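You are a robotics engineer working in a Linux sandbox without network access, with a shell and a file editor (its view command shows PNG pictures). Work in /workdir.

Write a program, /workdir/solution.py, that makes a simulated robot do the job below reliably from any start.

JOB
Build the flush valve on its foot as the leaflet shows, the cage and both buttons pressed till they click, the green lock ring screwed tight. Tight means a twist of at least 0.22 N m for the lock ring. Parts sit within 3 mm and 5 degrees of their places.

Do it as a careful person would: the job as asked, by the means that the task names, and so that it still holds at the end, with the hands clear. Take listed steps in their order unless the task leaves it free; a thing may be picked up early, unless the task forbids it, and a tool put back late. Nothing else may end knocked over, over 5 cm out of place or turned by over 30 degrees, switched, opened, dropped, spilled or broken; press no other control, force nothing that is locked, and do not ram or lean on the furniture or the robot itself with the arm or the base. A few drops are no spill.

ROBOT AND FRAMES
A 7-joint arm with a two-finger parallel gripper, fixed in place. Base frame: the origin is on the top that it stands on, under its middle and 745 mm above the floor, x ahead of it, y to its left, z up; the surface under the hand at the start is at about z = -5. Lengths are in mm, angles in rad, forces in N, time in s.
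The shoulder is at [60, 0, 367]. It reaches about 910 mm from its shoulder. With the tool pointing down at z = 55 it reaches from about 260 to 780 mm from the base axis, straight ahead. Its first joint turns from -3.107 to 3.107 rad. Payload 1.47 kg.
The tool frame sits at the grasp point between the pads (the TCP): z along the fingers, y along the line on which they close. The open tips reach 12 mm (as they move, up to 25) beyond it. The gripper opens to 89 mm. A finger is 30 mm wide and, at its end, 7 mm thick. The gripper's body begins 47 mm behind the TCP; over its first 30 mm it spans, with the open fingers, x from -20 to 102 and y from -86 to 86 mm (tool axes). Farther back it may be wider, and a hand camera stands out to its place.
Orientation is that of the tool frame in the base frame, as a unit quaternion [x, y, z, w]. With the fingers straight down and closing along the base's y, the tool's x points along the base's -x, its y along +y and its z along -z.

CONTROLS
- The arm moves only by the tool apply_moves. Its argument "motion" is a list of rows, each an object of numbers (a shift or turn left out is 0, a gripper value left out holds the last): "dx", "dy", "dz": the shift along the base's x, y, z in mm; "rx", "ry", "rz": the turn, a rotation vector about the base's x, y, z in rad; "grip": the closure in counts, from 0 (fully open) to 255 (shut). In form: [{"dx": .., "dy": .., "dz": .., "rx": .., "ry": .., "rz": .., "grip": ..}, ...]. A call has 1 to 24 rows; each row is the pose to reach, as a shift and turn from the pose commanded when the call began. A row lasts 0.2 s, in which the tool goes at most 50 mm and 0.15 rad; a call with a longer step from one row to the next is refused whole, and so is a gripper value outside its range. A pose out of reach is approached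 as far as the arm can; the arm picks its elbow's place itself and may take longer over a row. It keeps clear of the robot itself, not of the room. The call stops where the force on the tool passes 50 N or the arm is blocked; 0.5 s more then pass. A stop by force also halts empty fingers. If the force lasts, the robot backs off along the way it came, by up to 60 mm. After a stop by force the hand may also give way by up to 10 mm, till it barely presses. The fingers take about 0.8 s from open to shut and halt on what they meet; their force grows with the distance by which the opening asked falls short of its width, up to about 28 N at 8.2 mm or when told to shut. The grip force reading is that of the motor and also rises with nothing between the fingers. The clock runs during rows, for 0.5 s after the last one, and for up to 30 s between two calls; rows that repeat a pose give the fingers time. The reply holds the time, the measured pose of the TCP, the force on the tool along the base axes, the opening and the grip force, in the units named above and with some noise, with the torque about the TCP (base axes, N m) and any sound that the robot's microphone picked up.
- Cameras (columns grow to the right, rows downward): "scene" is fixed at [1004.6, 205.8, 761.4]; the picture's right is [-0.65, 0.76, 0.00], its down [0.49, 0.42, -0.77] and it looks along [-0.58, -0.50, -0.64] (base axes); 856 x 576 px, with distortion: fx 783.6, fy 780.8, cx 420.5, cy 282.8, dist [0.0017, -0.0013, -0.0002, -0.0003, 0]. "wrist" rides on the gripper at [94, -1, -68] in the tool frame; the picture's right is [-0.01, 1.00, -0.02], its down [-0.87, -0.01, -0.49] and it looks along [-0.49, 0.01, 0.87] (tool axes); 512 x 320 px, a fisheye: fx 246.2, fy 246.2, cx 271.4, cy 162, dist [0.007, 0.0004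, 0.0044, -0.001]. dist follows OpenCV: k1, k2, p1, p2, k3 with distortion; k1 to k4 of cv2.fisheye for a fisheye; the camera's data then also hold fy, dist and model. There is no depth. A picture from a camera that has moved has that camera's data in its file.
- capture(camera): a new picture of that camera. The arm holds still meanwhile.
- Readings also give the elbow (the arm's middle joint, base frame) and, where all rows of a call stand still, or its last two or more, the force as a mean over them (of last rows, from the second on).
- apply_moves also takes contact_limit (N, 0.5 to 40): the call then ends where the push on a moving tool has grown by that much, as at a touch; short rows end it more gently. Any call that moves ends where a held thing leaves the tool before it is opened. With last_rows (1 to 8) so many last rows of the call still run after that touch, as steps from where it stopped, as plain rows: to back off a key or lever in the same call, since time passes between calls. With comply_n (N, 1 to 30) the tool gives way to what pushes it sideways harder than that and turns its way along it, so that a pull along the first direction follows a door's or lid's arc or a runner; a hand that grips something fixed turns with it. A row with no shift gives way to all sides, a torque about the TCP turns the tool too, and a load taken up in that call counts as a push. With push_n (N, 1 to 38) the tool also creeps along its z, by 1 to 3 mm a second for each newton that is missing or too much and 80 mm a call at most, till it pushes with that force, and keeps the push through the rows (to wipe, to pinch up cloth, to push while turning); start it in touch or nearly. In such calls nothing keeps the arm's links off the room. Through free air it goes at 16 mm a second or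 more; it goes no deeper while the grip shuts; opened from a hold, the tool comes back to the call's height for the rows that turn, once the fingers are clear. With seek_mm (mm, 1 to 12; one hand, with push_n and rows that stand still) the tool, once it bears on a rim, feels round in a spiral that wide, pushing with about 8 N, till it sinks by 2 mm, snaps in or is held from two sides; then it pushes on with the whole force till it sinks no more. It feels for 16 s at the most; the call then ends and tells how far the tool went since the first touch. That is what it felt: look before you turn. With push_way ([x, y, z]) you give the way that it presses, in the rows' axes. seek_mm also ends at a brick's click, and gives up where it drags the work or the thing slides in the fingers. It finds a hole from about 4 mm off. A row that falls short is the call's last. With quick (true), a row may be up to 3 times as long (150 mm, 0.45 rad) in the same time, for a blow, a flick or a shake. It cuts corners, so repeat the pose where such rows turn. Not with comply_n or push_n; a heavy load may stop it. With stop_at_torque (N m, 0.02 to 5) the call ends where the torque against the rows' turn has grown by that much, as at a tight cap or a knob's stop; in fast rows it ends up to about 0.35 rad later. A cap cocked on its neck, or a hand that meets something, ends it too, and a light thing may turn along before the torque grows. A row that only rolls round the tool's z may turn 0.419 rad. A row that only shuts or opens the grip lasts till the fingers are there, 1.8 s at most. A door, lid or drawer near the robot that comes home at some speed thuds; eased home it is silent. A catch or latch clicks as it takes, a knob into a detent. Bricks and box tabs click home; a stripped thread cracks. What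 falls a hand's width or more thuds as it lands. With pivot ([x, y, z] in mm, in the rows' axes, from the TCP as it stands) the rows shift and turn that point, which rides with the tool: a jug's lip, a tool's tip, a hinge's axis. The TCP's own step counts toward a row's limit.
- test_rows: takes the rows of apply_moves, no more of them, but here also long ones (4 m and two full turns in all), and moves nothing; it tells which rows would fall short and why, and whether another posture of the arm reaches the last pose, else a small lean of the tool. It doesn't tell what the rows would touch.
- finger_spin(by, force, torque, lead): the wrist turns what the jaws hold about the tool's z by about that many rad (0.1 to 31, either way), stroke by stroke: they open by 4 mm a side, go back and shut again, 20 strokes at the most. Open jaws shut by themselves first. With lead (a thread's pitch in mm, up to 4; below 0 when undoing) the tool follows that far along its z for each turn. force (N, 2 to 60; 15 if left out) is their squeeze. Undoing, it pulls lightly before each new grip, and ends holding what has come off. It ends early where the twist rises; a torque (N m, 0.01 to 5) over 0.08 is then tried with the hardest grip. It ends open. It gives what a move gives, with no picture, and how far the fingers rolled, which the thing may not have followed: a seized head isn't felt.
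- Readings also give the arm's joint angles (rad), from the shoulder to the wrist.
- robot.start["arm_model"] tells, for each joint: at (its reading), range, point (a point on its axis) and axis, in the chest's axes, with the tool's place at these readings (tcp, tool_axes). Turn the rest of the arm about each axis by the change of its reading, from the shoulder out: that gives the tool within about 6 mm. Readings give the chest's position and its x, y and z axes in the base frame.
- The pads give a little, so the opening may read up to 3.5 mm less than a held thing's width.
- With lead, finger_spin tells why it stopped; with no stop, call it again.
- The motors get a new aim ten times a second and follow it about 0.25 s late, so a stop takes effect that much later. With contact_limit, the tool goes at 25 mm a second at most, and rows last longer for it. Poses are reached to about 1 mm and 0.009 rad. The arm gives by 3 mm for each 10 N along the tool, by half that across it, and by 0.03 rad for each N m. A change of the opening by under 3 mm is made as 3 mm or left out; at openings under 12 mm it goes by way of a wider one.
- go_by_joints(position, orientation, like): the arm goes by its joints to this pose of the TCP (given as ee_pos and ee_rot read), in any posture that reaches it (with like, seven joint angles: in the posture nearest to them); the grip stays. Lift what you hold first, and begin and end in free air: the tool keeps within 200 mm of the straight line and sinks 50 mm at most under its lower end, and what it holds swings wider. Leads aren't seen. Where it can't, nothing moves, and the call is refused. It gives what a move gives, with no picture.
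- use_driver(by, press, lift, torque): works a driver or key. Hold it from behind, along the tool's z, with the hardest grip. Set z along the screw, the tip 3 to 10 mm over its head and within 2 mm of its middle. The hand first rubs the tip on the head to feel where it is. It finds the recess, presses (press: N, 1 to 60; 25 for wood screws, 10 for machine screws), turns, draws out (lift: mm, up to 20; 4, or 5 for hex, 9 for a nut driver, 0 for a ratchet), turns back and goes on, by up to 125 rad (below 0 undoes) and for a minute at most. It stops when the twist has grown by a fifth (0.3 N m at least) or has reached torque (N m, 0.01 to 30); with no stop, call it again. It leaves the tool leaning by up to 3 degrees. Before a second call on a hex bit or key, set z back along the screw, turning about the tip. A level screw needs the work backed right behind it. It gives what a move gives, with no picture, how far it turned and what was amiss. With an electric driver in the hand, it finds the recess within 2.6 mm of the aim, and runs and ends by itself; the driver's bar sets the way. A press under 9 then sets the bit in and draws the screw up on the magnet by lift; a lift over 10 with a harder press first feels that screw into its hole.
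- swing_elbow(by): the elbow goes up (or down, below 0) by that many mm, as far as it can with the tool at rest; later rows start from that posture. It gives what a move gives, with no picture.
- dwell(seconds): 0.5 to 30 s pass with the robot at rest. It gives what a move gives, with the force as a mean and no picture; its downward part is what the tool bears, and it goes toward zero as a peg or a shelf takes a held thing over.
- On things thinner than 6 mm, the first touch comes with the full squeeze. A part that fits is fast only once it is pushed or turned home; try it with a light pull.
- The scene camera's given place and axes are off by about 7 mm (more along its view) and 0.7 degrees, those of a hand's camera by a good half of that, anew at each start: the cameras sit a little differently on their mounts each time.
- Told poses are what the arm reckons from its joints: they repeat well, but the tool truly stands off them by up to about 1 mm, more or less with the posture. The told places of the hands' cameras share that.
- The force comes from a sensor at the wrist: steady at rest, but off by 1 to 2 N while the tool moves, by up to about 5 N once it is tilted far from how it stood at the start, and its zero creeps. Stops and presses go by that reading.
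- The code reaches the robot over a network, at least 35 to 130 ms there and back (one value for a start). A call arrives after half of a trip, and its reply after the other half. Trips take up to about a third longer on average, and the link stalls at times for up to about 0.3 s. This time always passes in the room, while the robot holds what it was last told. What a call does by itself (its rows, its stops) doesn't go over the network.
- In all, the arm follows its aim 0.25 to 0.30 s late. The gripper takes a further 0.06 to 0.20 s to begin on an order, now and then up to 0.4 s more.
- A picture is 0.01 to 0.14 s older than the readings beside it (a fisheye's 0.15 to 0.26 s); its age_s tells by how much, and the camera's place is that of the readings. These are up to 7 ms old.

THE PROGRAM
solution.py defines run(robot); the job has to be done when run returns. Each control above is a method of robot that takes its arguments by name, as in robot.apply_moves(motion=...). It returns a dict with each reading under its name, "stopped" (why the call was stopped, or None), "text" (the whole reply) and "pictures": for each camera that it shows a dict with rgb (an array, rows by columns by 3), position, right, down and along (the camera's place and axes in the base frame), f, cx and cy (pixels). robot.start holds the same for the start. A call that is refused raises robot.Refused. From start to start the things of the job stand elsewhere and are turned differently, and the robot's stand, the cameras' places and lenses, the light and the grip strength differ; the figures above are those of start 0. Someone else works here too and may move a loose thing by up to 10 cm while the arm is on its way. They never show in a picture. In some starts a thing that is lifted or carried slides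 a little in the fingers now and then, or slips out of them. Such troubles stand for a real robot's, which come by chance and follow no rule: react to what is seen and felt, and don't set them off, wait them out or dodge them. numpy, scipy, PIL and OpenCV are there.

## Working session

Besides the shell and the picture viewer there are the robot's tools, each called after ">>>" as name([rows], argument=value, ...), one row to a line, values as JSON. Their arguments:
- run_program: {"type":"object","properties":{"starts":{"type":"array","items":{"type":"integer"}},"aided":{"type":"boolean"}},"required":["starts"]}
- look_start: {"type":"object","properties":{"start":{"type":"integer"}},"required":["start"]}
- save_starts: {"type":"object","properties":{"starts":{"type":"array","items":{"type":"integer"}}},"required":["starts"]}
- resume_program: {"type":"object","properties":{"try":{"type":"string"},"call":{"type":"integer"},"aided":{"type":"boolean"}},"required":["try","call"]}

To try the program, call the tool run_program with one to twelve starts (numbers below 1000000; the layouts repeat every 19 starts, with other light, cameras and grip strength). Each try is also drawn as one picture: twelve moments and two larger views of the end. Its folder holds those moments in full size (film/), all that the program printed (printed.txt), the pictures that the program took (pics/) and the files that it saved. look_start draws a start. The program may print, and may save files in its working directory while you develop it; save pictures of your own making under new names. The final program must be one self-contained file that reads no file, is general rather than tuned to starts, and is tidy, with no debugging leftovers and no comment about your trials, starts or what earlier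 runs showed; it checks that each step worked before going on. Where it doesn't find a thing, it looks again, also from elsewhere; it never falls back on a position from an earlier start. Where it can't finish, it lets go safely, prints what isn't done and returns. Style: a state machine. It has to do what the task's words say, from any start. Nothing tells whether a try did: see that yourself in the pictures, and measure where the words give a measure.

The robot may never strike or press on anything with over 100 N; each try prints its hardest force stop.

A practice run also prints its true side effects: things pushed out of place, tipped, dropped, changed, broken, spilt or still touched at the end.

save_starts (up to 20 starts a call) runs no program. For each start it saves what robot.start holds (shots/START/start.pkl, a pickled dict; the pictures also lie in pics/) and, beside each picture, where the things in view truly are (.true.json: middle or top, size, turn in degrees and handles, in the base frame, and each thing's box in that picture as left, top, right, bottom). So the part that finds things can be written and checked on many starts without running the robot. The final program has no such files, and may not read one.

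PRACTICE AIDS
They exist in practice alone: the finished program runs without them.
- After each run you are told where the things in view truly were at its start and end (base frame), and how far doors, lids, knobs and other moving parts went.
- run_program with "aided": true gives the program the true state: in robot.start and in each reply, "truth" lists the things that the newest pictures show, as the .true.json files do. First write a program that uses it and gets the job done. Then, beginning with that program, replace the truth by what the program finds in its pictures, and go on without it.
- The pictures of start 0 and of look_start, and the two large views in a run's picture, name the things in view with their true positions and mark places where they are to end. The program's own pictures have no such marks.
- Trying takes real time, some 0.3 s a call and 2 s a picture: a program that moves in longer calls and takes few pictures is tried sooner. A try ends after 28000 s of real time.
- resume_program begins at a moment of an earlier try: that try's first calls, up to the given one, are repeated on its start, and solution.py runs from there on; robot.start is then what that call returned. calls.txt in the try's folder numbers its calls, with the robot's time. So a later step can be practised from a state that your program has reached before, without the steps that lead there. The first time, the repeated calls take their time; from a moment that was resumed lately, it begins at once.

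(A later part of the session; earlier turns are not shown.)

```bash
cd /workdir && cat src/40_world.py src/50_arm.py
```

```text
class World:
    """What is known of where things are."""

    def __init__(self):
        self.table = -5.0
        self.places = {}
        self.doubt = {}
        self.overview = None
        self.pixels = {}
        self.refuted = []
        self.ground = [SHOULDER[:2]]

    def others(self, *left_out):
        return [(SHAPES[name], frame) for name, frame in self.places.items()
                if name not in left_out]

    def put(self, name, frame, doubt):
        self.places[name], self.doubt[name] = frame, doubt
        if doubt < 3 or name == "leaflet":
            self.ground.append(frame[:2, 3])

    def note(self, view, name, frame):
        self.put(name, frame, view.doubt(frame))
        if not view.fisheye:
            self.pixels[name] = view.project(apply(frame, SHAPES[name].middle))

    def refute(self, name):
        self.refuted.append((name, apply(self.places.pop(name), SHAPES[name].middle)))

    def gap(self, centres, radii, left_out=()):
        """For each row of balls, the least distance to the things on the table."""
        things = [(SHAPES[name], frame, self.doubt[name]) for name, frame in self.places.items()
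                  if name not in left_out]
        if "leaflet" in self.places:
            things.append((WALL, self.places["leaflet"], 0))
        least = np.full(centres.shape[:-1], 60.0)
        radii = np.broadcast_to(radii, least.shape)
        for shape, frame, doubt in things:
            near = norm(centres - apply(frame, shape.middle), axis=-1) < shape.span + radii + 60
            distance = shape.distance(frame, centres[near]) - radii[near] - doubt
            least[near] = np.minimum(least[near], distance)
        return least.min(-1)

    def free_spots(self, name, near):
        """A few roomy spots of bare table in easy reach, with a cost for each."""
        spots = np.array([(SHOULDER + reach * level(angle)) * (1, 1, 0) + self.table * UP
                          for reach in range(290, 590, 30) for angle in circle(90)])
        hull = cv2.convexHull(np.array(self.ground, np.float32))
        spots = spots[[cv2.pointPolygonTest(hull, spot[:2], True) > -60 for spot in spots]]
        columns = spots[:, None] + np.outer([10, 60, 110], UP)
        room = np.minimum(self.gap(columns, 55, [name]),
                          PEDESTAL.distance(np.eye(4), columns).min(1) - 80)
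        around = [reach * level(angle) for reach in (15, 30, 45, 60) for angle in circle(16)]
        patches = (spots[:, None] + around).reshape(-1, 3)
        view = self.overview
        clutter = np.maximum.reduce([norm(view.grain, axis=2), *view.colours.values()])
        clutter = cv2.remap(clutter, view.project(patches).astype(np.float32).reshape(len(spots), -1, 2),
                            None, cv2.INTER_LINEAR)
        clutter = np.where(view.shows(patches, self.others()).reshape(clutter.shape), clutter, 0.35)
        cost = (5 * ramp(-room, -45, 0) ** 2 + np.maximum(-room, 0) + 5 * clutter.mean(1)
                + (norm(spots - near, axis=1) + norm(spots - self.places["foot"][:3, 3], axis=1)) / 300)
        chosen = []
        for index in np.argsort(cost):
            if len(chosen) < 3 and all(norm(spots[index] - spots[i]) > 70 for i in chosen):
                chosen.append(index)
        return spots[chosen], cost[chosen] - cost.min()

    @staticmethod
    def turned(name, frame, angles):
        """The frame turned about the upright through the thing's middle."""
        if upright(frame) and name not in KEYED:
            return [frame]
        middle = pose(apply(frame, SHAPES[name].middle))
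        return [middle @ spin(angle) @ inv(middle) @ frame for angle in angles]

    def resting_fit(self, name, frame, views):
        """A fit that lets the thing move only as it can on the table."""
        if upright(frame):
            slack, axes = [15, 15, 0, 0, 0, 0.5 * (name in KEYED)], None
        else:
            slack = [15, 15, 0, 0.5 * (name in KEYED), 0, 0.5]
            axes = rot(UP * heading(frame[:3, 2]))
        return Fit(SHAPES[name], frame, views, slack, axes, self.others(name))

    def home_in(self, view, name, frames, reach):
        """The best place near these frames, with how well it agrees with the picture."""
        shape, others = SHAPES[name], self.others(name)
        likeness, frame = match(view, shape, frames, reach, others)
        if likeness < 0.25:
            return 0.0, frame
        frames = self.turned(name, frame, np.linspace(-0.12, 0.12, 5))
        likeness, frame = match(view, shape, frames, 8, others)
        if name == "valve cage":
            frames = [frame @ spin(angle) for angle in circle(20)]
            likeness, frame = match(view, shape, frames, 4, others)
        fit = self.resting_fit(name, frame, [view])
        refine([fit], (4, 3, 2, 2) if view.fisheye else (2, 2))
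        return likeness * ramp(fit.support, 0.1, 0.55), fit.frame

    def search(self, view, name):
        """The best place for the thing anywhere in the picture."""
        shape, look, others = SHAPES[name], LOOKS[name], self.others(name)
        found = []
        for pixel in blobs(view, look.colour, look.size, self.table + 15, 10, others):
            for rest in look.rests:
                middle = apply(rest, shape.middle)
                spot = view.on_level(pixel, self.table + middle[2])[0]
                frames = self.turned(name, shifted(rest, spot - middle), circle(19))
                likeness, frame = match(view, shape, frames, 0.7 * shape.span + 8, others)
                misses = sum(other == name and norm(apply(frame, shape.middle) - point) < 25
                             for other, point in self.refuted if view.doubt(frame) > 2)
                odds = (1.0 if rest is look.rests[0] else 0.85) * 0.7 ** misses
                found.append((likeness * 0.7 ** misses, frame, odds))
        best = 0.0, None
        for _, frame, odds in sorted(found, key=lambda item: -item[0])[:3]:
            score, frame = self.home_in(view, name, self.turned(name, frame, circle(36)), 12)
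            if score * odds > best[0]:
                best = score * odds, frame
        return best

    def share_seen(self, view, name):
        """How much of the thing, at its known place, the picture should show."""
        shape = SHAPES[name]
        points = apply(self.places[name], shape.edges(UP * 1e3)[0][::5])
        return view.shows(points, self.others(name)).mean()

    def find_leaflet(self, view):
        """Find the leaflet by the coloured patches of its drawings."""
        patches = apply(PAGE, [(0, y, z) for _, y, z in PRINT])
        paper = apply(PAGE, [(0, y, z) for y in (-200, -120, -40, 40, 120, 200)
                             for z in (10, 140, 295)])
        turns = np.array([rot(UP * angle) for angle in circle(180)])
        frames = []
        for (colour, _, _), patch in zip(PRINT, patches):
            mask = (view.colours[colour] > 0.5).astype(np.uint8)
            _, _, stats, centres = cv2.connectedComponentsWithStats(mask)
            for centre in centres[np.argsort(-stats[:, 4])[1:16]]:
                spot = view.on_level(centre, self.table + patch[2])[0]
                frames += [pose(spot - turn @ patch, turn) for turn in turns]
        if not frames:
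            return False
        frames = np.array(frames)

        def sample(colour, points):
            world = np.einsum("nij,pj->npi", frames[:, :3, :3], points) + frames[:, None, :3, 3]
            image = cv2.GaussianBlur(view.colours[colour], (0, 0), 2)
            return cv2.remap(image, view.project(world).astype(np.float32), None,
                             cv2.INTER_LINEAR).mean(1)

        score = np.mean([sample(p[0], patch[None]) for p, patch in zip(PRINT, patches)], axis=0)
        score *= np.sqrt(sample("white", paper))
        fit = Fit(SHAPES["leaflet"], frames[score.argmax()], [view], [9, 9, 0.3, 0, 0, 0.1])
        refine([fit], (6, 4, 3, 2))
        if score.max() > 0.33 and fit.support > 0.25:
            self.put("leaflet", shifted(fit.frame, UP * (self.table - fit.frame[2, 3])), 8)
        return "leaflet" in self.places

    def track(self, view, names):
        """Check the known ones of these things against the picture."""
        for name in [name for name in names if name in self.places]:
            frame = self.places[name]
            doubt, share = view.doubt(frame), self.share_seen(view, name)
            if share < 0.45 or (doubt > 2.8 and (view.fisheye or frame[2, 3] > self.table + 20 and upright(frame))):
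                continue
            score, seen = self.home_in(view, name, [frame], 6 + 1.5 * max(doubt, self.doubt[name]))
            log("track", "w" if view.fisheye else "s", name, "share", share, "score", score, "at", apply(seen, SHAPES[name].middle), "moved", apart(seen, frame)[0])  #DBG
            if score < 0.35:
                if share > 0.75:
                    self.refute(name)
            elif doubt < self.doubt[name] + 0.5 or apart(seen, frame)[0] > 2 * doubt:
                self.note(view, name, seen)

    def discover(self, view, names):
        """Look for those of these things whose place is unknown, the plainest first."""
        missing = [name for name in names if name not in self.places]
        for needed in (0.65, 0.45):
            for name in list(missing):
                score, frame = self.search(view, name)
                if score < 0.4 or (view.fisheye and view.doubt(frame) > 4.5):
                    missing.remove(name)
                elif score > needed:
                    log("found", "w" if view.fisheye else "s", name, score, apply(frame, SHAPES[name].middle), frame[2, 2])  #DBG
                    missing.remove(name)
                    self.note(view, name, frame)

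    def seat(self, name):
        """Where the part belongs."""
        if name in SOCKETS:
            rise = SEATS[name].home - SEATS["button bracket"].home
            return self.places["button bracket"] @ pose([*SOCKETS[name], rise])
        return shifted(self.places["foot"], SEATS[name].home * UP)

    def over_seat(self, name, frame):
        return upright(frame) and norm((frame - self.seat(name))[:2, 3]) < 15

    def height_over_seat(self, view, name, needed):
        """How far above its seat the picture shows the part; None if it is not there."""
        shape, seat = SHAPES[name], self.seat(name)
        frames = [shifted(seat, rise * UP) for rise in np.arange(0, SEATS[name].travel, 3)]
        likeness, frame = match(view, shape, frames, 1)
        fits = [Fit(shape, start, [view], [0.3, 0.3, 5, 0, 0, 0.05 * (name in KEYED)], others=self.others(name))
                for start in (seat, shifted(seat, (frame - seat)[2, 3] * UP))]
        refine(fits)
        fit = max(fits, key=lambda fit: fit.support)
        log("on seat", name, likeness, fit.support, (fit.frame - seat)[:3, 3], fit.moved[5] * 57)  #DBG
        return (fit.frame - seat)[2, 3] if min(likeness, 1.3 * fit.support) > needed else None

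    def align(self, view):
        """Correct the fixed camera, and the rough places seen by it, from those known well."""
        middles = {name: apply(self.places[name], SHAPES[name].middle)
                   for name in self.pixels if name in self.places}
        sure = [name for name in middles if self.doubt[name] < 3]

        def misses(error):
            seen = [view.project(middles[name], view.told @ twist(error)) - self.pixels[name] for name in sure]
            return np.r_[np.ravel(seen), error / (1.4 * Mount.PLAY)]

        view.mount.error = least_squares(misses, view.mount.error, loss="soft_l1", x_scale="jac").x
        for name in set(middles) - set(sure):
            spot = view.on_level(self.pixels[name], middles[name][2])[0]
            self.put(name, shifted(self.places[name], spot - middles[name]), 8)
        self.find_leaflet(view)

    def centre_foot(self, views):
        """Make the foot's place and the mount of these views agree roughly."""
        shape, mount = SHAPES["foot"], views[0].mount
        frames = self.turned("foot", self.places["foot"], (-0.05, 0, 0.05))
        middle = apply(self.places["foot"], shape.middle)
        pixels = [view.project(apply(match(view, shape, frames, 40)[1], shape.middle)) for view in views]

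        def misses(guess):
            seen = [view.project(middle + [*guess[6:], 0], view.told @ twist(guess[:6])) for view in views]
            return np.r_[np.subtract(seen, pixels).ravel() / 2, guess[:6] / Mount.PLAY]

        guess = least_squares(misses, np.r_[mount.error, 0, 0], loss="soft_l1", x_scale="jac").x
        mount.error = guess[:6]
        self.put("foot", shifted(self.places["foot"], [*guess[6:], 0]), 2.5)

    def fit_foot(self, views, rise):
        """Fit the foot and the mount of these views; rise is the slack in the table's height."""
        mount, results = views[0].mount, []
        before = mount.error
        for angle in circle(4):
            mount.error = before
            fit = Fit(SHAPES["foot"], self.places["foot"] @ spin(angle), views,
                      [9, 9, rise, 0, 0, 0.2], others=self.others("foot"))
            refine([fit], (7, 5, 4, 3, 2, 2), mount)
            notch = Fit(NOTCH, fit.frame, views, np.zeros(6), others=[(fit.shape, fit.frame)])
            refine([notch], (2,))
            results.append((fit.support + 0.2 * notch.support, fit.frame, mount.error))
        support, frame, mount.error = max(results, key=lambda result: result[0])
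        self.set_table(frame[2, 3])
        self.put("foot", frame, 0.5)
        log("foot", frame[:3, 3], np.degrees(heading(frame[:3, 0])), np.array([r[0] for r in results]), mount.error * [1, 1, 1, 57, 57, 57])  #DBG
        return support

    def set_table(self, height):
        for name, frame in self.places.items():
            self.places[name] = shifted(frame, (height - self.table) * UP)
        self.table = height


# --------------------------------------------------------------------- arm

class Trouble(Exception):
    """A step did not go as it should."""


class Arm:
    """The robot's controls, in frames and millimetres."""

    def __init__(self, robot):
        self.robot, self.kinematics = robot, Kinematics(robot.start)
        self.mounts = {"scene": Mount(), "wrist": Mount()}
        self.clicked = False
        self.read(robot.start)
        self.aim = self.tool

    def read(self, reply):
        self.tool = pose(reply["ee_pos"], Rotation.from_quat(reply["ee_rot"]).as_matrix())
        self.joints, self.force = np.array(reply["joint angles"]), np.array(reply["ft_force"])
        self.opening, self.stopped = reply["opening"], reply["stopped"]
        self.clicked |= bool(re.search("heard:.*(snap|click)", reply["text"]))

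    def call(self, control, **arguments):
        try:
            self.read(getattr(self.robot, control)(**arguments))
        except self.robot.Refused as refusal:
            raise Trouble(f"{control} was refused: {refusal}") from refusal
        self.aim = self.tool
        if "left the tool" in (self.stopped or ""):
            raise Trouble("the part slipped out of the fingers")

    def run_rows(self, frames, **options):
        """Rows count from the commanded pose, which is kept track of in aim."""
        self.call("apply_moves", motion=self.rows(frames), **options)
        if not self.stopped and apart(self.tool, frames[-1])[0] < 3:
            self.aim = between(frames[-1], self.tool, 0.3)

    def view(self, camera):
        picture = self.robot.capture(camera=camera)["pictures"][camera]
        if camera == "wrist":
            hiders = [(hand_shape(self.opening), self.tool)]
        else:
            hiders = self.kinematics.silhouette(self.joints)
        return View(picture, self.mounts[camera], hiders + [(PEDESTAL, np.eye(4))])

    def rows(self, frames):
        steps = [np.r_[frame[:3, 3] - self.aim[:3, 3], rotvec(frame[:3, :3] @ self.aim[:3, :3].T)]
                 for frame in frames]
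        return [dict(zip(("dx", "dy", "dz", "rx", "ry", "rz"), step.tolist())) for step in steps]

    def paced(self, frames, pace):
        """Frames along this way, at most pace mm apart, that start and end gently."""
        frames = [self.aim, *frames]
        lengths = [max(np.divide(apart(a, b), (pace, 0.11))) for a, b in zip(frames, frames[1:])]
        marks = np.r_[0, np.cumsum(lengths)] + 1e-6 * np.arange(len(frames))
        count = int(marks[-1]) + (3 if pace * marks[-1] > 8 else 1)
        speeds = np.minimum(np.minimum(np.arange(count), np.arange(count)[::-1]) + 1, 3)
        places = np.interp(marks[-1] * speeds.cumsum() / speeds.sum(), marks, range(len(frames)))
        legs = np.minimum(places.astype(int), len(frames) - 2)
        return [between(frames[i], frames[i + 1], place - i) for i, place in zip(legs, places)]

    def follow(self, frames, pace=40):
        """Go through free air along these frames."""
        way = self.paced(frames, pace) + [frames[-1]]
        for first in range(0, len(way), 20):
            rows = way[first:first + 20]
            self.run_rows(rows)
            if not self.stopped and 2.5 < apart(self.tool, rows[-1])[0] < 15:
                self.run_rows(self.paced(rows[-1:], 10))
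            distance, angle = apart(self.tool, rows[-1])
            if self.stopped or distance > 6 or angle > 0.035:
                raise Trouble(self.stopped or "the arm fell short")

    def feel(self, frame, limit, pace=4):
        """Go straight toward frame until something is touched; tells whether it was."""
        for _ in range(8):
            way = self.paced([frame], pace)
            self.run_rows(way[:24], contact_limit=limit)
            if self.stopped or len(way) <= 24:
                break
        return bool(self.stopped)

    def seek(self, force):
        """Feel for the hole under a part that is in touch, and push the part in."""
        self.call("apply_moves", motion=[{}] * 3, push_n=force, seek_mm=4, push_way=[0, 0, -1])
        if not self.stopped and self.force[2] > 3:
            self.push(2)

    def push(self, force):
        """Press down. The way leans inward because the arm yields outward under a load."""
        way = unit(-UP - 0.18 * level(heading(self.tool[:3, 3] - SHOULDER)))
        self.call("apply_moves", motion=[{}] * 8, push_n=force, push_way=way.tolist())

    def repose(self, tool):
        """Go to a tool frame in the posture that the planner reckons with."""
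        self.call("go_by_joints", position=tool[:3, 3].tolist(),
                  orientation=Rotation.from_matrix(tool[:3, :3]).as_quat().tolist(),
                  like=self.kinematics.inverse(tool)[0][0].tolist())

    def grip(self, opening):
        counts = np.interp(opening, [0, 8, 18.7, 36.9, 54, 71.8, WIDE], [255, 230, 200, 150, 100, 50, 0])
        aim = self.aim
        self.call("apply_moves", motion=[{"grip": round(counts)}])
        self.aim = self.tool if self.stopped else aim
```

```bash
cd /workdir && cat src/60_plan.py
```

```text
# ---------------------------------------------------------------- planning

# How a part is held: where on its axis, its width there, and how far the pads reach below that.
HOLDS_STANDING = {
    "valve seal": (10, 17.4, 6.2), "overflow tube": (91, 28, 13), "float": (21, 48, 7),
    "valve cage": (96, 37, 14), "button bracket": (4.5, 54, 3.4), "lock ring": (18, 49, 7),
    "full flush button": (58, 21.8, 7), "half flush button": (58, 15.6, 7)}
HOLDS_LYING = {
    "valve cage": [(60, 58, 16), (99, 37, 10)], "overflow tube": [(70, 28, 12)],
    "float": [(26, 48, 16)], "lock ring": [(23.5, 49, 16)],
    "full flush button": [(57.6, 21.8, 10.5)], "half flush button": [(57.7, 15.6, 7.8)]}
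HOVER = 20
TOO_DEAR = 40

# A grasp serves to "mount" a part, to "stand" it up, or only to "fetch" it to a handier spot.
Grasp = namedtuple("Grasp", "tool width opening use cost place", defaults=[None])


def pointing(across, lean):
    """Tool axes that close along across and lean about it."""
    along = rot(across * lean) @ unit(across * across[2] - UP)
    return np.c_[np.cross(across, along), across, along]


def pinch(point, across, lean, width, drop):
    """The tool frame that holds point with the pads' lowest corner drop mm below it."""
    axes, sine, cosine = pointing(across, lean), abs(np.sin(lean)), np.cos(lean)
    aside = max(0, 15 - drop / (sine + cosine)) * ramp(sine, 0, 0.3)
    depth = (drop - (15 - aside) * sine) / cosine
    return pose(point - axes @ [-np.sign(axes[2, 0]) * aside, 0, tip_length(width) - depth], axes)


def grasps(name, place):
    """All ways to take hold of a part that rests at place."""
    if upright(place):
        height, width, drop = HOLDS_STANDING[name]
        turns = circle(24)
        if name in KEYED:
            turns = turns[abs(np.cos(turns)) < (0.55 if name == "button bracket" else 0.75)]
        most = 0 if name in KEYED else 0.45
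        for turn, lean in itertools.product(turns, np.arange(-4, 5) * 0.2):
            across = level(heading(place[:3, 0]) + turn)
            yield Grasp(pinch(apply(place, height * UP), across, lean, width, drop), width,
                        width + 16, "mount" if abs(lean) <= most else "fetch", 4 * abs(lean))
        return
    axis = place[:3, 2]
    side = unit(np.cross(UP, axis))
    for flip, lean in itertools.product((1, -1), np.arange(-7, 8) * 0.125):
        for rank, (height, width, drop) in enumerate(HOLDS_LYING[name]):
            for roll in (0,) if name in SOCKETS else (0, -0.2, 0.2, -0.4, 0.4):
                tool = pinch(apply(place, height * UP), flip * rot(axis * roll) @ side,
                             flip * lean, width, drop * (1 - abs(roll)))
                opening, cost = min(width + 20, WIDE), 1.5 * rank + 4 * abs(roll)
                if lean > 0.2:
                    yield Grasp(tool, width, opening, "mount" if name in SOCKETS else "stand",
                                cost + 3 * abs(lean - 0.65))
                yield Grasp(tool, width, opening, "fetch", cost + abs(lean))
        if name in SOCKETS:
            middle = apply(place, 32 * UP)
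            for skew in np.arange(-6, 6) * np.pi / 12:
                width, opening = (8, 24 + 24 * abs(skew)) if abs(skew) < 1.1 else (63, 84)
                yield Grasp(pinch(middle, flip * rot(UP * skew) @ side, lean, width,
                                  middle[2] - place[2, 3] + 3),
                            width, opening, "fetch", 1 + 2 * abs(np.sin(2 * skew)) + abs(lean))


def laid(name, grasp):
    """How the part is to meet the table, with its middle over the origin."""
    shape, axes, axis = SHAPES[name], grasp.place[:3, :3], grasp.place[:3, 2]
    if grasp.use == "turn":
        way = unit(np.cross(grasp.tool[:3, 2], -UP))
        target = rot(way * (2.0 if shape.high[2] < 25 else np.pi / 2)) @ -UP
    else:
        rests = [STANDING] if grasp.use == "stand" else LOOKS[name].rests
        target = rot(UP * heading(axis)) @ min(rests, key=lambda rest: abs(rest[2, 2] - axis[2]))[:3, 2]
    axes = turn_onto(axis, target) @ axes
    lowest = (shape.edges(UP * 1e3)[0] @ axes[2]).min()
    return pose(-axes @ shape.middle * (1, 1, 0) - lowest * UP, axes)


def backed_off(tools, share=1.0):
    """The tool frames from which these are approached."""
    return pose(15 * UP) @ tools @ pose(-55 * share * UP)


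class Planner:
    """Chooses grasps, places and ways that the arm reaches without touching anything."""

    def __init__(self, arm, world):
        self.arm, self.world, self.kinematics = arm, world, arm.kinematics
        self.failures = []

    def gaps(self, tools, joints, opening, left_out=(), load=None, floor=0.0):
        """The least clearance of the arm, the hand and its load (points in the tool frame)."""
        fingers, rest = hand_balls(round(opening))
        if load is not None:
            fingers = np.r_[fingers, np.c_[load, np.zeros(len(load))]]
        hand = np.r_[fingers, rest]
        fore, upper = self.kinematics.balls(joints)
        centres = hand[:, :3] @ tools[:, :3, :3].transpose(0, 2, 1) + tools[:, None, :3, 3]
        body = centres[:, len(fingers):, None]
        folded = np.minimum((norm(body - upper[:, None], axis=3).min(2) - rest[:, 3]).min(1) - 60,
                            norm(body[:, -2] - fore, axis=2).min(1) - 80)
        centres, radii = np.hstack([centres, fore]), np.r_[hand[:, 3], [62] * fore.shape[1]]
        heights = centres[..., 2] - radii - self.world.table
        low = heights[:, :len(fingers)].min(1) - floor
        return np.min([self.world.gap(centres, radii, left_out), folded,
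                       (PEDESTAL.distance(np.eye(4), centres) - radii).min(1),
                       heights[:, len(fingers):].min(1) + 4, np.where(low < -0.3, 4 * low, 60)], 0)

    def prices(self, stages, opening, left_out=(), origin=None):
        """The cost of each of several moves, given as stages of tool frames."""
        joints, strain, least = None, 0, 60
        for tools in stages:
            joints, reached = self.kinematics.inverse(tools, joints)
            strain = np.maximum(strain, self.kinematics.strain(joints) + 100 * ~reached)
            least = np.minimum(least, self.gaps(tools, joints, opening, left_out))
        cost = strain + 4 * ramp(-least, -14, 0) ** 2 + 3 * np.maximum(-least, 0)
        for failed in self.failures:
            cost += 8 * ((norm(stages[0][:, :3, 3] - failed[:3, 3], axis=1) < 20)
                         & (norm(stages[0][:, :3, :3] - failed[:3, :3], axis=(1, 2)) < 0.45))
        origin = self.arm.tool if origin is None else origin
        turned = norm(stages[-1][:, :3, :3] - origin[:3, :3], axis=(1, 2))
        travel = abs(joints - self.kinematics.inverse(origin)[0]).sum(1)
        return cost + 0.15 * travel + ramp(turned, 0.1, 0.25)

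    def cheapest(self, tools, opening):
        """The handiest of these tool frames, or None."""
        cost = self.prices([np.array(tools)], opening)
        return tools[cost.argmin()] if cost.min() < 12 else None

    def goal(self, name, grasp, grip, origin):
        """The cost and the frame of the best place for a part that sits at grip in the tool."""
        if grasp.use == "mount":
            places = [self.world.seat(name) @ spin(a) for a in circle(1 if name in KEYED else 24)]
            extra, rise = 0, SEATS[name].travel + HOVER
        else:
            spots, costs = self.world.free_spots(name, origin[:3, 3])
            places = [pose(spot) @ spin(a) @ laid(name, grasp) for spot in spots for a in circle(12)]
            extra, rise = np.repeat(costs, 12), 45
        tools = np.array(places) @ inv(grip)
        cost = extra + self.prices([tools, pose(rise / 2 * UP) @ tools, pose(rise * UP) @ tools,
                                    backed_off(tools)], grasp.width + 10, [name], origin)
        return cost.min(), places[cost.argmin()]

    def grasp(self, name):
        """The best grasp for bringing this part a step nearer to its seat."""
        place, options = self.world.places[name], []
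        by_opening = sorted(grasps(name, place), key=lambda grasp: grasp.opening)
        for opening, group in itertools.groupby(by_opening, lambda grasp: grasp.opening):
            group = list(group)
            tools = np.array([grasp.tool for grasp in group])
            costs = self.prices([tools, backed_off(tools, 0.4), backed_off(tools)], opening, [name])
            for grasp, cost in zip(group, costs):
                cost += grasp.cost + 6 * (grasp.use == "fetch")
                if cost < TOO_DEAR and name in KEYED:
                    balls = hand_balls(round(grasp.width))[0]
                    depth = balls[:, 3] - SHAPES[name].distance(place, apply(grasp.tool, balls[:, :3]))
                    cost += 4 * max(0, depth.max() - 0.6)
                if not upright(place) and grasp.use != "fetch":
                    sight = unit(apply(place, SHAPES[name].middle) - apply(grasp.tool, EYE))
                    cost += 2 * ramp(abs(sight @ place[:3, 2]), 0.85, 0.95)
                options.append(grasp._replace(cost=cost, place=place))
        best, lowest, tried = None, TOO_DEAR, Counter()
        for grasp in sorted(options, key=lambda option: option.cost):
            tried[grasp.use] += 1
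            if grasp.cost + 1.5 > lowest or tried[grasp.use] > (30 if grasp.use == "mount" else 10):
                continue
            cost = grasp.cost + self.goal(name, grasp, inv(grasp.tool) @ place, grasp.tool)[0]
            if cost < lowest:
                best, lowest = grasp, cost
        if best is None:
            raise Trouble(f"no way to take the {name}")
        log("grasp", name, best.use, best.width, "cost", best.cost, lowest, "z", best.tool[:3, 2], "x", best.tool[:3, 0])  #DBG
        return best

    def way(self, goal, load=None):
        """Tool frames of a clear way to goal, no higher than it has to be."""
        arm, kinematics = self.arm, self.kinematics
        (last,), (reached,) = kinematics.inverse(goal)
        if not reached:
            raise Trouble("a pose is out of reach")
        best = -np.inf, None
        for height in (0, 110, 160, 210, 260, 320, 400):
            stops = [arm.joints]
            for frame, joints in ((arm.tool, arm.joints), (goal, last)):
                raised = shifted(frame, max(0, height - frame[2, 3]) * UP)
                stops.append(kinematics.inverse(raised, joints)[0][0])
            stops.append(last)
            joints = np.concatenate([np.linspace(a, b, 2 + int(abs(b - a).max() / 0.025))
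                                     for a, b in zip(stops, stops[1:])])
            tools = kinematics.forward(joints)[0]
            gaps = self.gaps(tools, joints, arm.opening, load=load, floor=32)
            travel = np.r_[0, np.cumsum(abs(np.diff(joints, axis=0)).max(1))]
            needed = np.minimum(gaps[0] - 2 + 40 * travel, gaps[-1] - 2 + 40 * (travel[-1] - travel))
            spare = (gaps - np.minimum(needed, 15)).min()
            if spare > best[0]:
                best = spare, [*tools[1:-1], goal]
            if spare >= 0:
                break
        log("way", height, "spare", best[0], "q", last)  #DBG
        if best[0] < -13:
            raise Trouble("no clear way")
        return best[1]
```

```bash
cd /workdir && cat src/70_job.py; cat dev/harness.py dev/sol_dev.py
```

```text
# ------------------------------------------------------------------- the job

PATIENCE = 12
TWIST = 0.35


class Job:
    """The state machine: each state is a method that returns the next one."""

    def __init__(self, robot):
        self.arm, self.world = Arm(robot), World()
        self.planner = Planner(self.arm, self.world)
        self.to_do = list(SEATS)
        self.troubles = Counter()
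        self.calibrated = False
        self.grasp = None       # how the part is taken
        self.grip = None        # the held part's frame in the tool
        self.goal = None        # where the held part is going
        self.fumbles = 0        # troubles since it was taken

    def run(self):
        state = self.find_foot
        state = vars(self).pop("first", state)  #DBG
        while state:
            log("==", state.__name__, self.to_do[:1], self)  #DBG
            try:
                state = state()
            except Trouble as trouble:
                print(f"{state.__name__}: {trouble}")
                log("TROUBLE", state.__name__, self.to_do[:1], trouble)  #DBG
                self.troubles[len(self.to_do)] += 1
                if state == self.withdraw:
                    break
                state = self.recover if self.troubles[len(self.to_do)] < PATIENCE else self.withdraw
        print("Not done: " + ", ".join(self.to_do) if self.to_do else "The flush valve is built.")

    # ---- helpers

    @property
    def part(self):
        return self.to_do[0]

    @property
    def loose(self):
        """The things whose places have to be watched."""
        return [name for name in LOOKS
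                if name in self.to_do or name == "button stand" or not self.calibrated]

    @property
    def short(self):
        """How far the held part is above its goal."""
        return (self.arm.tool @ self.grip - self.goal)[2, 3]

    def travel(self, tool):
        if self.grip is None:
            self.arm.follow(self.planner.way(tool))
        else:
            load = apply(self.grip, SHAPES[self.part].edges(UP * 1e3)[0][::9])
            self.arm.follow(self.planner.way(tool, load), 25)

    def overlook(self):
        world = self.world
        world.overview = self.arm.view("scene")
        if "leaflet" not in world.places:
            world.find_leaflet(world.overview)
        world.track(world.overview, self.loose)
        world.discover(world.overview, self.loose)

    def look_down(self):
        world, view = self.world, self.arm.view("wrist")
        world.track(view, self.loose)
        if self.calibrated and self.part not in world.places:
            height = world.height_over_seat(view, self.part, 0.5)
            if height is not None:
                world.put(self.part, shifted(world.seat(self.part), height * UP), 1)
        world.discover(view, self.loose)

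    def viewpoint(self, point, distance, leans=(0, 0.4, -0.4), turns=circle(12)):
        """A handy tool frame from which the wrist camera sees that point, or None."""
        tools = [pose(point, pointing(level(turn), lean)) @ pose([-25, 0, -distance])
                 for turn in turns for lean in leans]
        return self.planner.cheapest(tools, self.arm.opening)

    def lookout(self, turn, lean=0.0):
        """A tool frame high above everything, turned that far aside from the foot."""
        ahead = heading(self.world.places["foot"][:3, 3] - SHOULDER) if "foot" in self.world.places else 0
        angle = np.clip(ahead + turn, -1.9, 1.6)
        return pose(SHOULDER + (330 + 100 * lean) * level(angle), pointing(level(angle - np.pi / 2), lean))

    def look_around(self, *names):
        """Look with both cameras from several places, until these things are found."""
        for turn, lean in itertools.product((0.9, 0, -0.9, -1.6, 1.6), (0, 0.7)):
            if not self.world.places.keys() >= set(names):
                self.travel(self.lookout(turn, lean))
                self.overlook()
                self.look_down()
        if names[0] not in self.world.places:
            raise Trouble(f"the {names[0]} is nowhere to be seen")

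    def check_hold(self):
        opening, grasp = self.arm.opening, self.grasp
        if opening < 3 or not (grasp.use == "fetch" or grasp.width - 7 < opening < grasp.width + 8):
            raise Trouble(f"the {self.part} is not in the fingers as planned")

    def let_go(self):
        arm = self.arm
        self.grip = None
        if arm.opening > 3:
            arm.grip(arm.opening + 10)
        arm.follow([backed_off(arm.tool, 0), backed_off(arm.tool)], 20)

    # ---- states

    def find_foot(self):
        """Rise clear of everything, take up the arm's plain posture and find the foot."""
        arm = self.arm
        self.overlook()
        arm.follow([shifted(arm.tool, max(0, 390 - arm.tool[2, 3]) * UP)])
        arm.repose(shifted(self.lookout(0), 25 * UP))
        self.look_around("foot", "leaflet")
        return self.calibrate

    def calibrate(self):
        """Measure the foot, the table's height and both cameras' mounts."""
        arm, world, views = self.arm, self.world, []
        world.doubt = dict.fromkeys(world.places, 20)
        outward = heading(world.places["foot"][:3, 3] - SHOULDER) - np.pi / 2
        for distance, turn, lean in ((190, 0, 0), (105, -1.7, 0), (105, -0.8, 0.4), (105, 1.7, 0),
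                                     (105, 0.8, 0.4), (105, 0, -0.35), (85, 0, 0)):
            tool = self.viewpoint(apply(world.places["foot"], 30 * UP), distance, [lean],
                                  outward + turn + np.array([-0.3, 0, 0.3]))
            if tool is not None:
                self.travel(tool)
                views.append(arm.view("wrist"))
                world.centre_foot(views)
                world.align(world.overview)
        if len(views) < 3 or world.fit_foot(views, 4) < 0.4:
            world.refute("foot")
            arm.mounts = {camera: Mount() for camera in arm.mounts}
            raise Trouble("the foot is not where it seemed to be")
        tool = pose(apply(world.places["foot"], (PIN_TOP + tip_length(0)) * UP),
                    pointing(level(outward), 0))
        self.travel(shifted(tool, 20 * UP))
        arm.grip(0)
        if not arm.feel(shifted(tool, -8 * UP), 3, 1.5):
            raise Trouble("the foot's pin is not where it seemed to be")
        log("pin", arm.tool[:3, 3] - tool[:3, 3])  #DBG
        world.set_table(world.table + arm.tool[2, 3] - tool[2, 3])
        arm.follow([shifted(tool, 40 * UP)])
        world.fit_foot(views, 0)
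        self.calibrated = True
        for view in views:
            world.track(view, self.loose)
        world.align(world.overview)
        log("scene", arm.mounts["scene"].error * [1, 1, 1, 57, 57, 57])  #DBG
        return self.locate

    def locate(self):
        self.grasp = None
        self.overlook()
        self.look_around(self.part)
        return self.approach

    def approach(self):
        """Hover over the part until a close look confirms the planned grasp."""
        arm, world = self.arm, self.world
        self.grasp = self.planner.grasp(self.part)
        for _ in range(4):
            self.travel(backed_off(self.grasp.tool))
            arm.grip(self.grasp.opening)
            self.look_down()
            if self.part not in world.places:
                raise Trouble(f"the {self.part} is no longer there")
            self.grasp = self.planner.grasp(self.part)
            distance, angle = apart(arm.tool, backed_off(self.grasp.tool))
            if distance < 12 and angle < 0.2 and world.doubt[self.part] < 2:
                return self.pick
        raise Trouble(f"the {self.part} cannot be made out")

    def pick(self):
        arm, world, grasp = self.arm, self.world, self.grasp
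        arm.follow([backed_off(grasp.tool)])
        arm.grip(grasp.opening)
        if arm.feel(backed_off(grasp.tool, 0), 6) or arm.feel(grasp.tool, 6):
            if apart(arm.tool, grasp.tool)[0] > 3:
                raise Trouble("the fingers met something")
            arm.follow([shifted(arm.tool, 0.7 * UP)])
        likeness, _ = match(arm.view("wrist"), SHAPES[self.part], [grasp.place], 3)
        log("last look", likeness)  #DBG
        if likeness < 0.3 and self.troubles[len(self.to_do)] < 3:
            raise Trouble(f"the {self.part} has moved")
        arm.grip(0)
        self.check_hold()
        self.grip, self.fumbles = inv(arm.tool) @ world.places.pop(self.part), 0
        log("picked", arm.opening, self.grip[:3, 3], self.grip[:3, 2])  #DBG
        if world.over_seat(self.part, grasp.place):
            self.goal = world.seat(self.part)
            return self.insert
        arm.clicked = False
        arm.follow([backed_off(grasp.tool, 0), backed_off(grasp.tool)], 20)
        return self.carry

    def carry(self):
        """Bring the part over its goal, and see there how it sits in the fingers."""
        arm, mounting = self.arm, self.grasp.use == "mount"
        rise = (SEATS[self.part].travel + HOVER if mounting else 45) * UP
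        for _ in range(3):
            self.check_hold()
            cost, self.goal = self.planner.goal(self.part, self.grasp, self.grip, arm.tool)
            if cost > TOO_DEAR:
                raise Trouble(f"the {self.part} cannot be placed as it is held")
            self.travel(shifted(self.goal @ inv(self.grip), rise))
            expected = arm.tool @ self.grip
            fit = find_in_hand(arm.view("wrist"), self.part, arm.tool, expected,
                               0.05 if self.fumbles else 0.3)
            if fit.support > 0.25:
                self.grip = inv(arm.tool) @ fit.frame
            elif mounting:
                raise Trouble(f"the {self.part} cannot be made out in the fingers")
            distance, angle = apart(arm.tool, shifted(self.goal @ inv(self.grip), rise))
            if distance < 10 and angle < 0.15:
                arm.follow([shifted(self.goal @ inv(self.grip), rise - 8 * UP)])
                return self.insert if mounting else self.set_down
        raise Trouble(f"the {self.part} keeps sliding")

    def set_down(self):
        arm = self.arm
        arm.feel(shifted(self.goal @ inv(self.grip), -10 * UP), 3, 3)
        log("down", self.short)  #DBG
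        self.world.put(self.part, self.goal, 4)
        self.let_go()
        self.look_down()
        return self.locate

    def insert(self):
        """Lower the part to its seat, feeling for the way past each rim that it meets."""
        arm, seat = self.arm, SEATS[self.part]
        turns = [0.04, -0.04, 0.09, -0.09, 0] if self.part in KEYED else []
        stuck_at = np.inf
        for _ in range(16):
            before = self.short
            arm.feel(shifted(arm.aim, -(before + 4) * UP), 5, 3)
            log("feel", (arm.tool @ self.grip - self.goal)[:3, 3])  #DBG
            if self.short < seat.slack or arm.clicked:
                break
            if self.short < before - 2:
                continue
            if turns and self.short < 13:
                tool = self.goal @ spin(turns.pop(0)) @ inv(self.grip)
                arm.follow([shifted(arm.tool, 3 * UP), shifted(tool, (self.short + 1.5) * UP)])
            elif self.short < stuck_at - 1:
                stuck_at = self.short
                arm.seek(seat.push)
                log("seek", (arm.tool @ self.grip - self.goal)[:3, 3])  #DBG
            else:
                break
        self.check_hold()
        if self.short > seat.slack + 1.5 and not arm.clicked:
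            raise Trouble(f"the {self.part} does not go in")
        if self.part in SOCKETS and not arm.clicked:
            return self.touch_button
        return {"valve cage": self.press, "lock ring": self.screw}.get(self.part, self.verify)

    def touch_button(self):
        """Leave the button standing in its socket and set the shut finger tips on its head."""
        arm = self.arm
        self.let_go()
        self.world.put(self.part, shifted(self.goal, 2 * UP), 1)
        top = self.world.seat(self.part) @ pose((64 + tip_length(0)) * UP)
        tools = [pose(top[:3, 3], pointing(level(heading(top[:3, 1]) + half + turn), 0))
                 for half in circle(2) for turn in (0, -0.5, 0.5)]
        tool = tools[self.planner.prices([np.array(tools)], 0, [self.part]).argmin()]
        arm.grip(0)
        self.travel(shifted(tool, 22 * UP))
        if not arm.feel(shifted(tool, -4 * UP), 3, 3):
            raise Trouble(f"the {self.part} does not stand in its socket")
        log("touch", (arm.tool - tool)[:3, 3])  #DBG
        return self.press

    def press(self):
        arm = self.arm
        for force in (15, 28, 38):
            if not arm.clicked:
                arm.push(force)
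        arm.push(2)
        if not arm.clicked:
            raise Trouble(f"the {self.part} does not click")
        return self.verify

    def screw(self):
        """Take the ring afresh, from straight above and clear of the sockets, and tighten it."""
        arm, width = self.arm, self.grasp.width
        tool = pose(apply(self.goal, (np.clip(self.short, 0, 6) + 14 + tip_length(width)) * UP),
                    pointing(level(heading(arm.tool[:3, 1])), 0))
        self.grip = None
        arm.grip(width + 10)
        arm.follow([shifted(arm.tool, 4 * UP), shifted(tool, 4 * UP), tool], 10)
        for _ in range(4):
            arm.call("finger_spin", by=31, force=20, torque=TWIST, lead=2)
            log("spin", (arm.tool - tool)[:3, 3], arm.stopped)  #DBG
            if arm.stopped:
                break
        if "torque asked" not in (arm.stopped or ""):
            raise Trouble("the lock ring has not come tight")
        return self.verify

    def verify(self):
        """Let go and see that the part sits on its seat."""
        arm, world = self.arm, self.world
        self.let_go()
        height = world.height_over_seat(arm.view("wrist"), self.part, 0.25)
        if not (arm.clicked if self.part in CLICKING else height is not None and abs(height) < 3):
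            raise Trouble(f"the {self.part} is not on its seat")
        arm.clicked = False
        world.put(self.part, self.goal, 0.5)
        if self.to_do.pop(0) == "lock ring":
            return self.gauge_sockets
        return self.locate if self.to_do else self.withdraw

    def gauge_sockets(self):
        """The bracket turns a little as the ring is tightened: see where it has ended."""
        world, name, views = self.world, "button bracket", []
        place = world.places[name]
        for side in (-1, 1):
            turns = heading(place[:3, 1]) + np.pi + side * np.array([0.3, 0.7, 1.1, 1.5])
            tool = self.viewpoint(apply(place, (30, 0, 20)), 80, turns=turns)
            if tool is not None:
                self.travel(tool)
                views.append(self.arm.view("wrist"))
        fit = Fit(SHAPES[name], place, views, [0.5, 0.5, 0.1, 0, 0, 0.05], others=world.others(name))
        refine([fit])
        log("sockets", len(views), fit.support, fit.moved * [1, 1, 1, 57, 57, 57])  #DBG
        if fit.support > 0.25:
            world.put(name, fit.frame, 0.5)
        return self.locate

    def recover(self):
        """Try again with a held part, then put it back; with none, look for it anew."""
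        arm, world = self.arm, self.world
        arm.call("dwell", seconds=1.5)
        if self.grip is None:
            if self.grasp:
                self.planner.failures.append(self.grasp.tool)
        elif arm.opening > 3:
            self.fumbles += 1
            if self.fumbles > 1:
                self.grasp = self.grasp._replace(use="fetch")
            if self.fumbles < 4:
                part, seat = arm.tool @ self.grip, world.seat(self.part)
                rise = SEATS[self.part].travel + HOVER - (part - seat)[2, 3]
                arm.follow([shifted(arm.tool, (rise if world.over_seat(self.part, part) else 15) * UP)], 8)
                return self.carry
            arm.feel(shifted(arm.tool, (world.table - arm.tool[2, 3]) * UP), 3)
        self.let_go()
        self.look_down()
        return self.locate if self.calibrated else self.find_foot

    def withdraw(self):
        """Put down whatever is held and take the hand away from the work."""
        arm = self.arm
        if self.grip is not None and arm.opening > 3:
            arm.feel(shifted(arm.tool, (self.world.table - arm.tool[2, 3]) * UP), 3)
        if self.to_do:
            self.let_go()
        self.travel(self.lookout(0))


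def run(robot):
    Job(robot).run()
"""dev harness: logging, saved views, snapshots for resume"""
import lib,pickle,os,re,time,traceback
from lib import *
class Tap:
    def __init__(s,r): s.r=r; s.start=r.start; s.Refused=r.Refused; s.n=0; s.truth={}
    def __getattr__(s,k):
        if k.startswith('__'): raise AttributeError(k)
        def f(**kw):
            r=getattr(s.r,k)(**kw); s.n+=1
            for t in r.get('truth') or []: s.truth[t['name']]=t
            if k not in('capture',):
                extra=[l for l in r['text'].split('\n') if not re.match(r'(clock|ee_pos|ee_rot|ft_force|ft_torque|opening|gripper_force|joint angles|elbow|chest|joints allow)',l)]
                extra=' / '.join(extra).replace("the force on the tool changed by as much as was asked; the commanded pose now lies on the row's line, as far along as the tool got",'TOUCH')
                a={x:y for x,y in kw.items() if x not in('motion','position','orientation','like','push_way')}
                if 'motion' in kw: a['n']=len(kw['motion']); a.update({x:y for x,y in kw['motion'][-1].items() if x=='grip'})
                lib.log('   #',s.n,k[:5],a,r.get('clock'),r.get('ee_pos'),'F',r.get('ft_force'),'o',r.get('opening'),extra)
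            return r
        return f
def run(robot,resume=None,hook=None):
    lib._logf=open('log.txt','w'); tap=Tap(robot); job=Job(tap); olog=lib.log; os.makedirs('snap',exist_ok=True); os.makedirs('views',exist_ok=True)
    def state(): return dict(job={k:(tuple(v) if k=='grasp' and v else v) for k,v in vars(job).items() if k not in('arm','world','planner')},world={k:v for k,v in vars(job.world).items() if k!='overview'},mounts={k:m.error for k,m in job.arm.mounts.items()},failures=job.planner.failures,arm={k:v for k,v in vars(job.arm).items() if k not in('robot','kinematics','mounts')})
    def lg(*a):
        if a[0]=='==':
            pickle.dump(dict(state(),state=a[1]),open(f'snap/{tap.n}.pkl','wb')); a=(*a[:-1],'call',tap.n,'cpu',round(time.process_time()))
        olog(*a)
    lib.log=lg
    oinit=View.__init__; cnt=[0]
    def vinit(s,picture,mount,hiders=()):
        oinit(s,picture,mount,hiders); pickle.dump(dict(state(),pic=picture,truth=dict(tap.truth)),open(f'views/{tap.n}.pkl','wb')); olog('   view',tap.n,'wrist' if s.fisheye else 'scene')
        if job.grip is not None and job.part in tap.truth:
            t=tap.truth[job.part]; T=job.arm.tool@job.grip; olog('truth in hand',(t['centre']-apply(T,SHAPES[job.part].middle)).round(1),'tilt',t['tilt'],round(np.degrees(np.arccos(T[2,2].clip(-1,1)))))
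    View.__init__=vinit
    st=None
    if resume:
        d=pickle.load(open(resume,'rb')); d['job'].pop('find_foot',0); vars(job).update(d['job']); vars(job.world).update(d['world']); job.planner.failures=d['failures']
        if job.grasp: job.grasp=Grasp(*job.grasp)
        for k,e in d['mounts'].items(): job.arm.mounts[k].error=e
        tap.n=int(os.path.basename(resume)[:-4]); job.world.overview=job.arm.view('scene'); st=getattr(job,d['state'])
    try:
        if hook: hook(job,st)
        elif st: job.first=st; job.run()
        else: job.run()
    except Exception as e: olog(traceback.format_exc()); print("CRASH",repr(e)[:150])
    finally: pickle.dump(state(),open('end.pkl','wb'))
def start_for_resume(robot,i):
    """robot.start after a resume may lack the arm model or readings"""
    s=dict(robot.dwell(seconds=.5)); s['arm_model']=pickle.load(open(f'/workdir/shots/{i%19}/start.pkl','rb'))['arm_model']; robot.start=s
import sys; sys.path.insert(0,'/workdir/dev')
from harness import run
```

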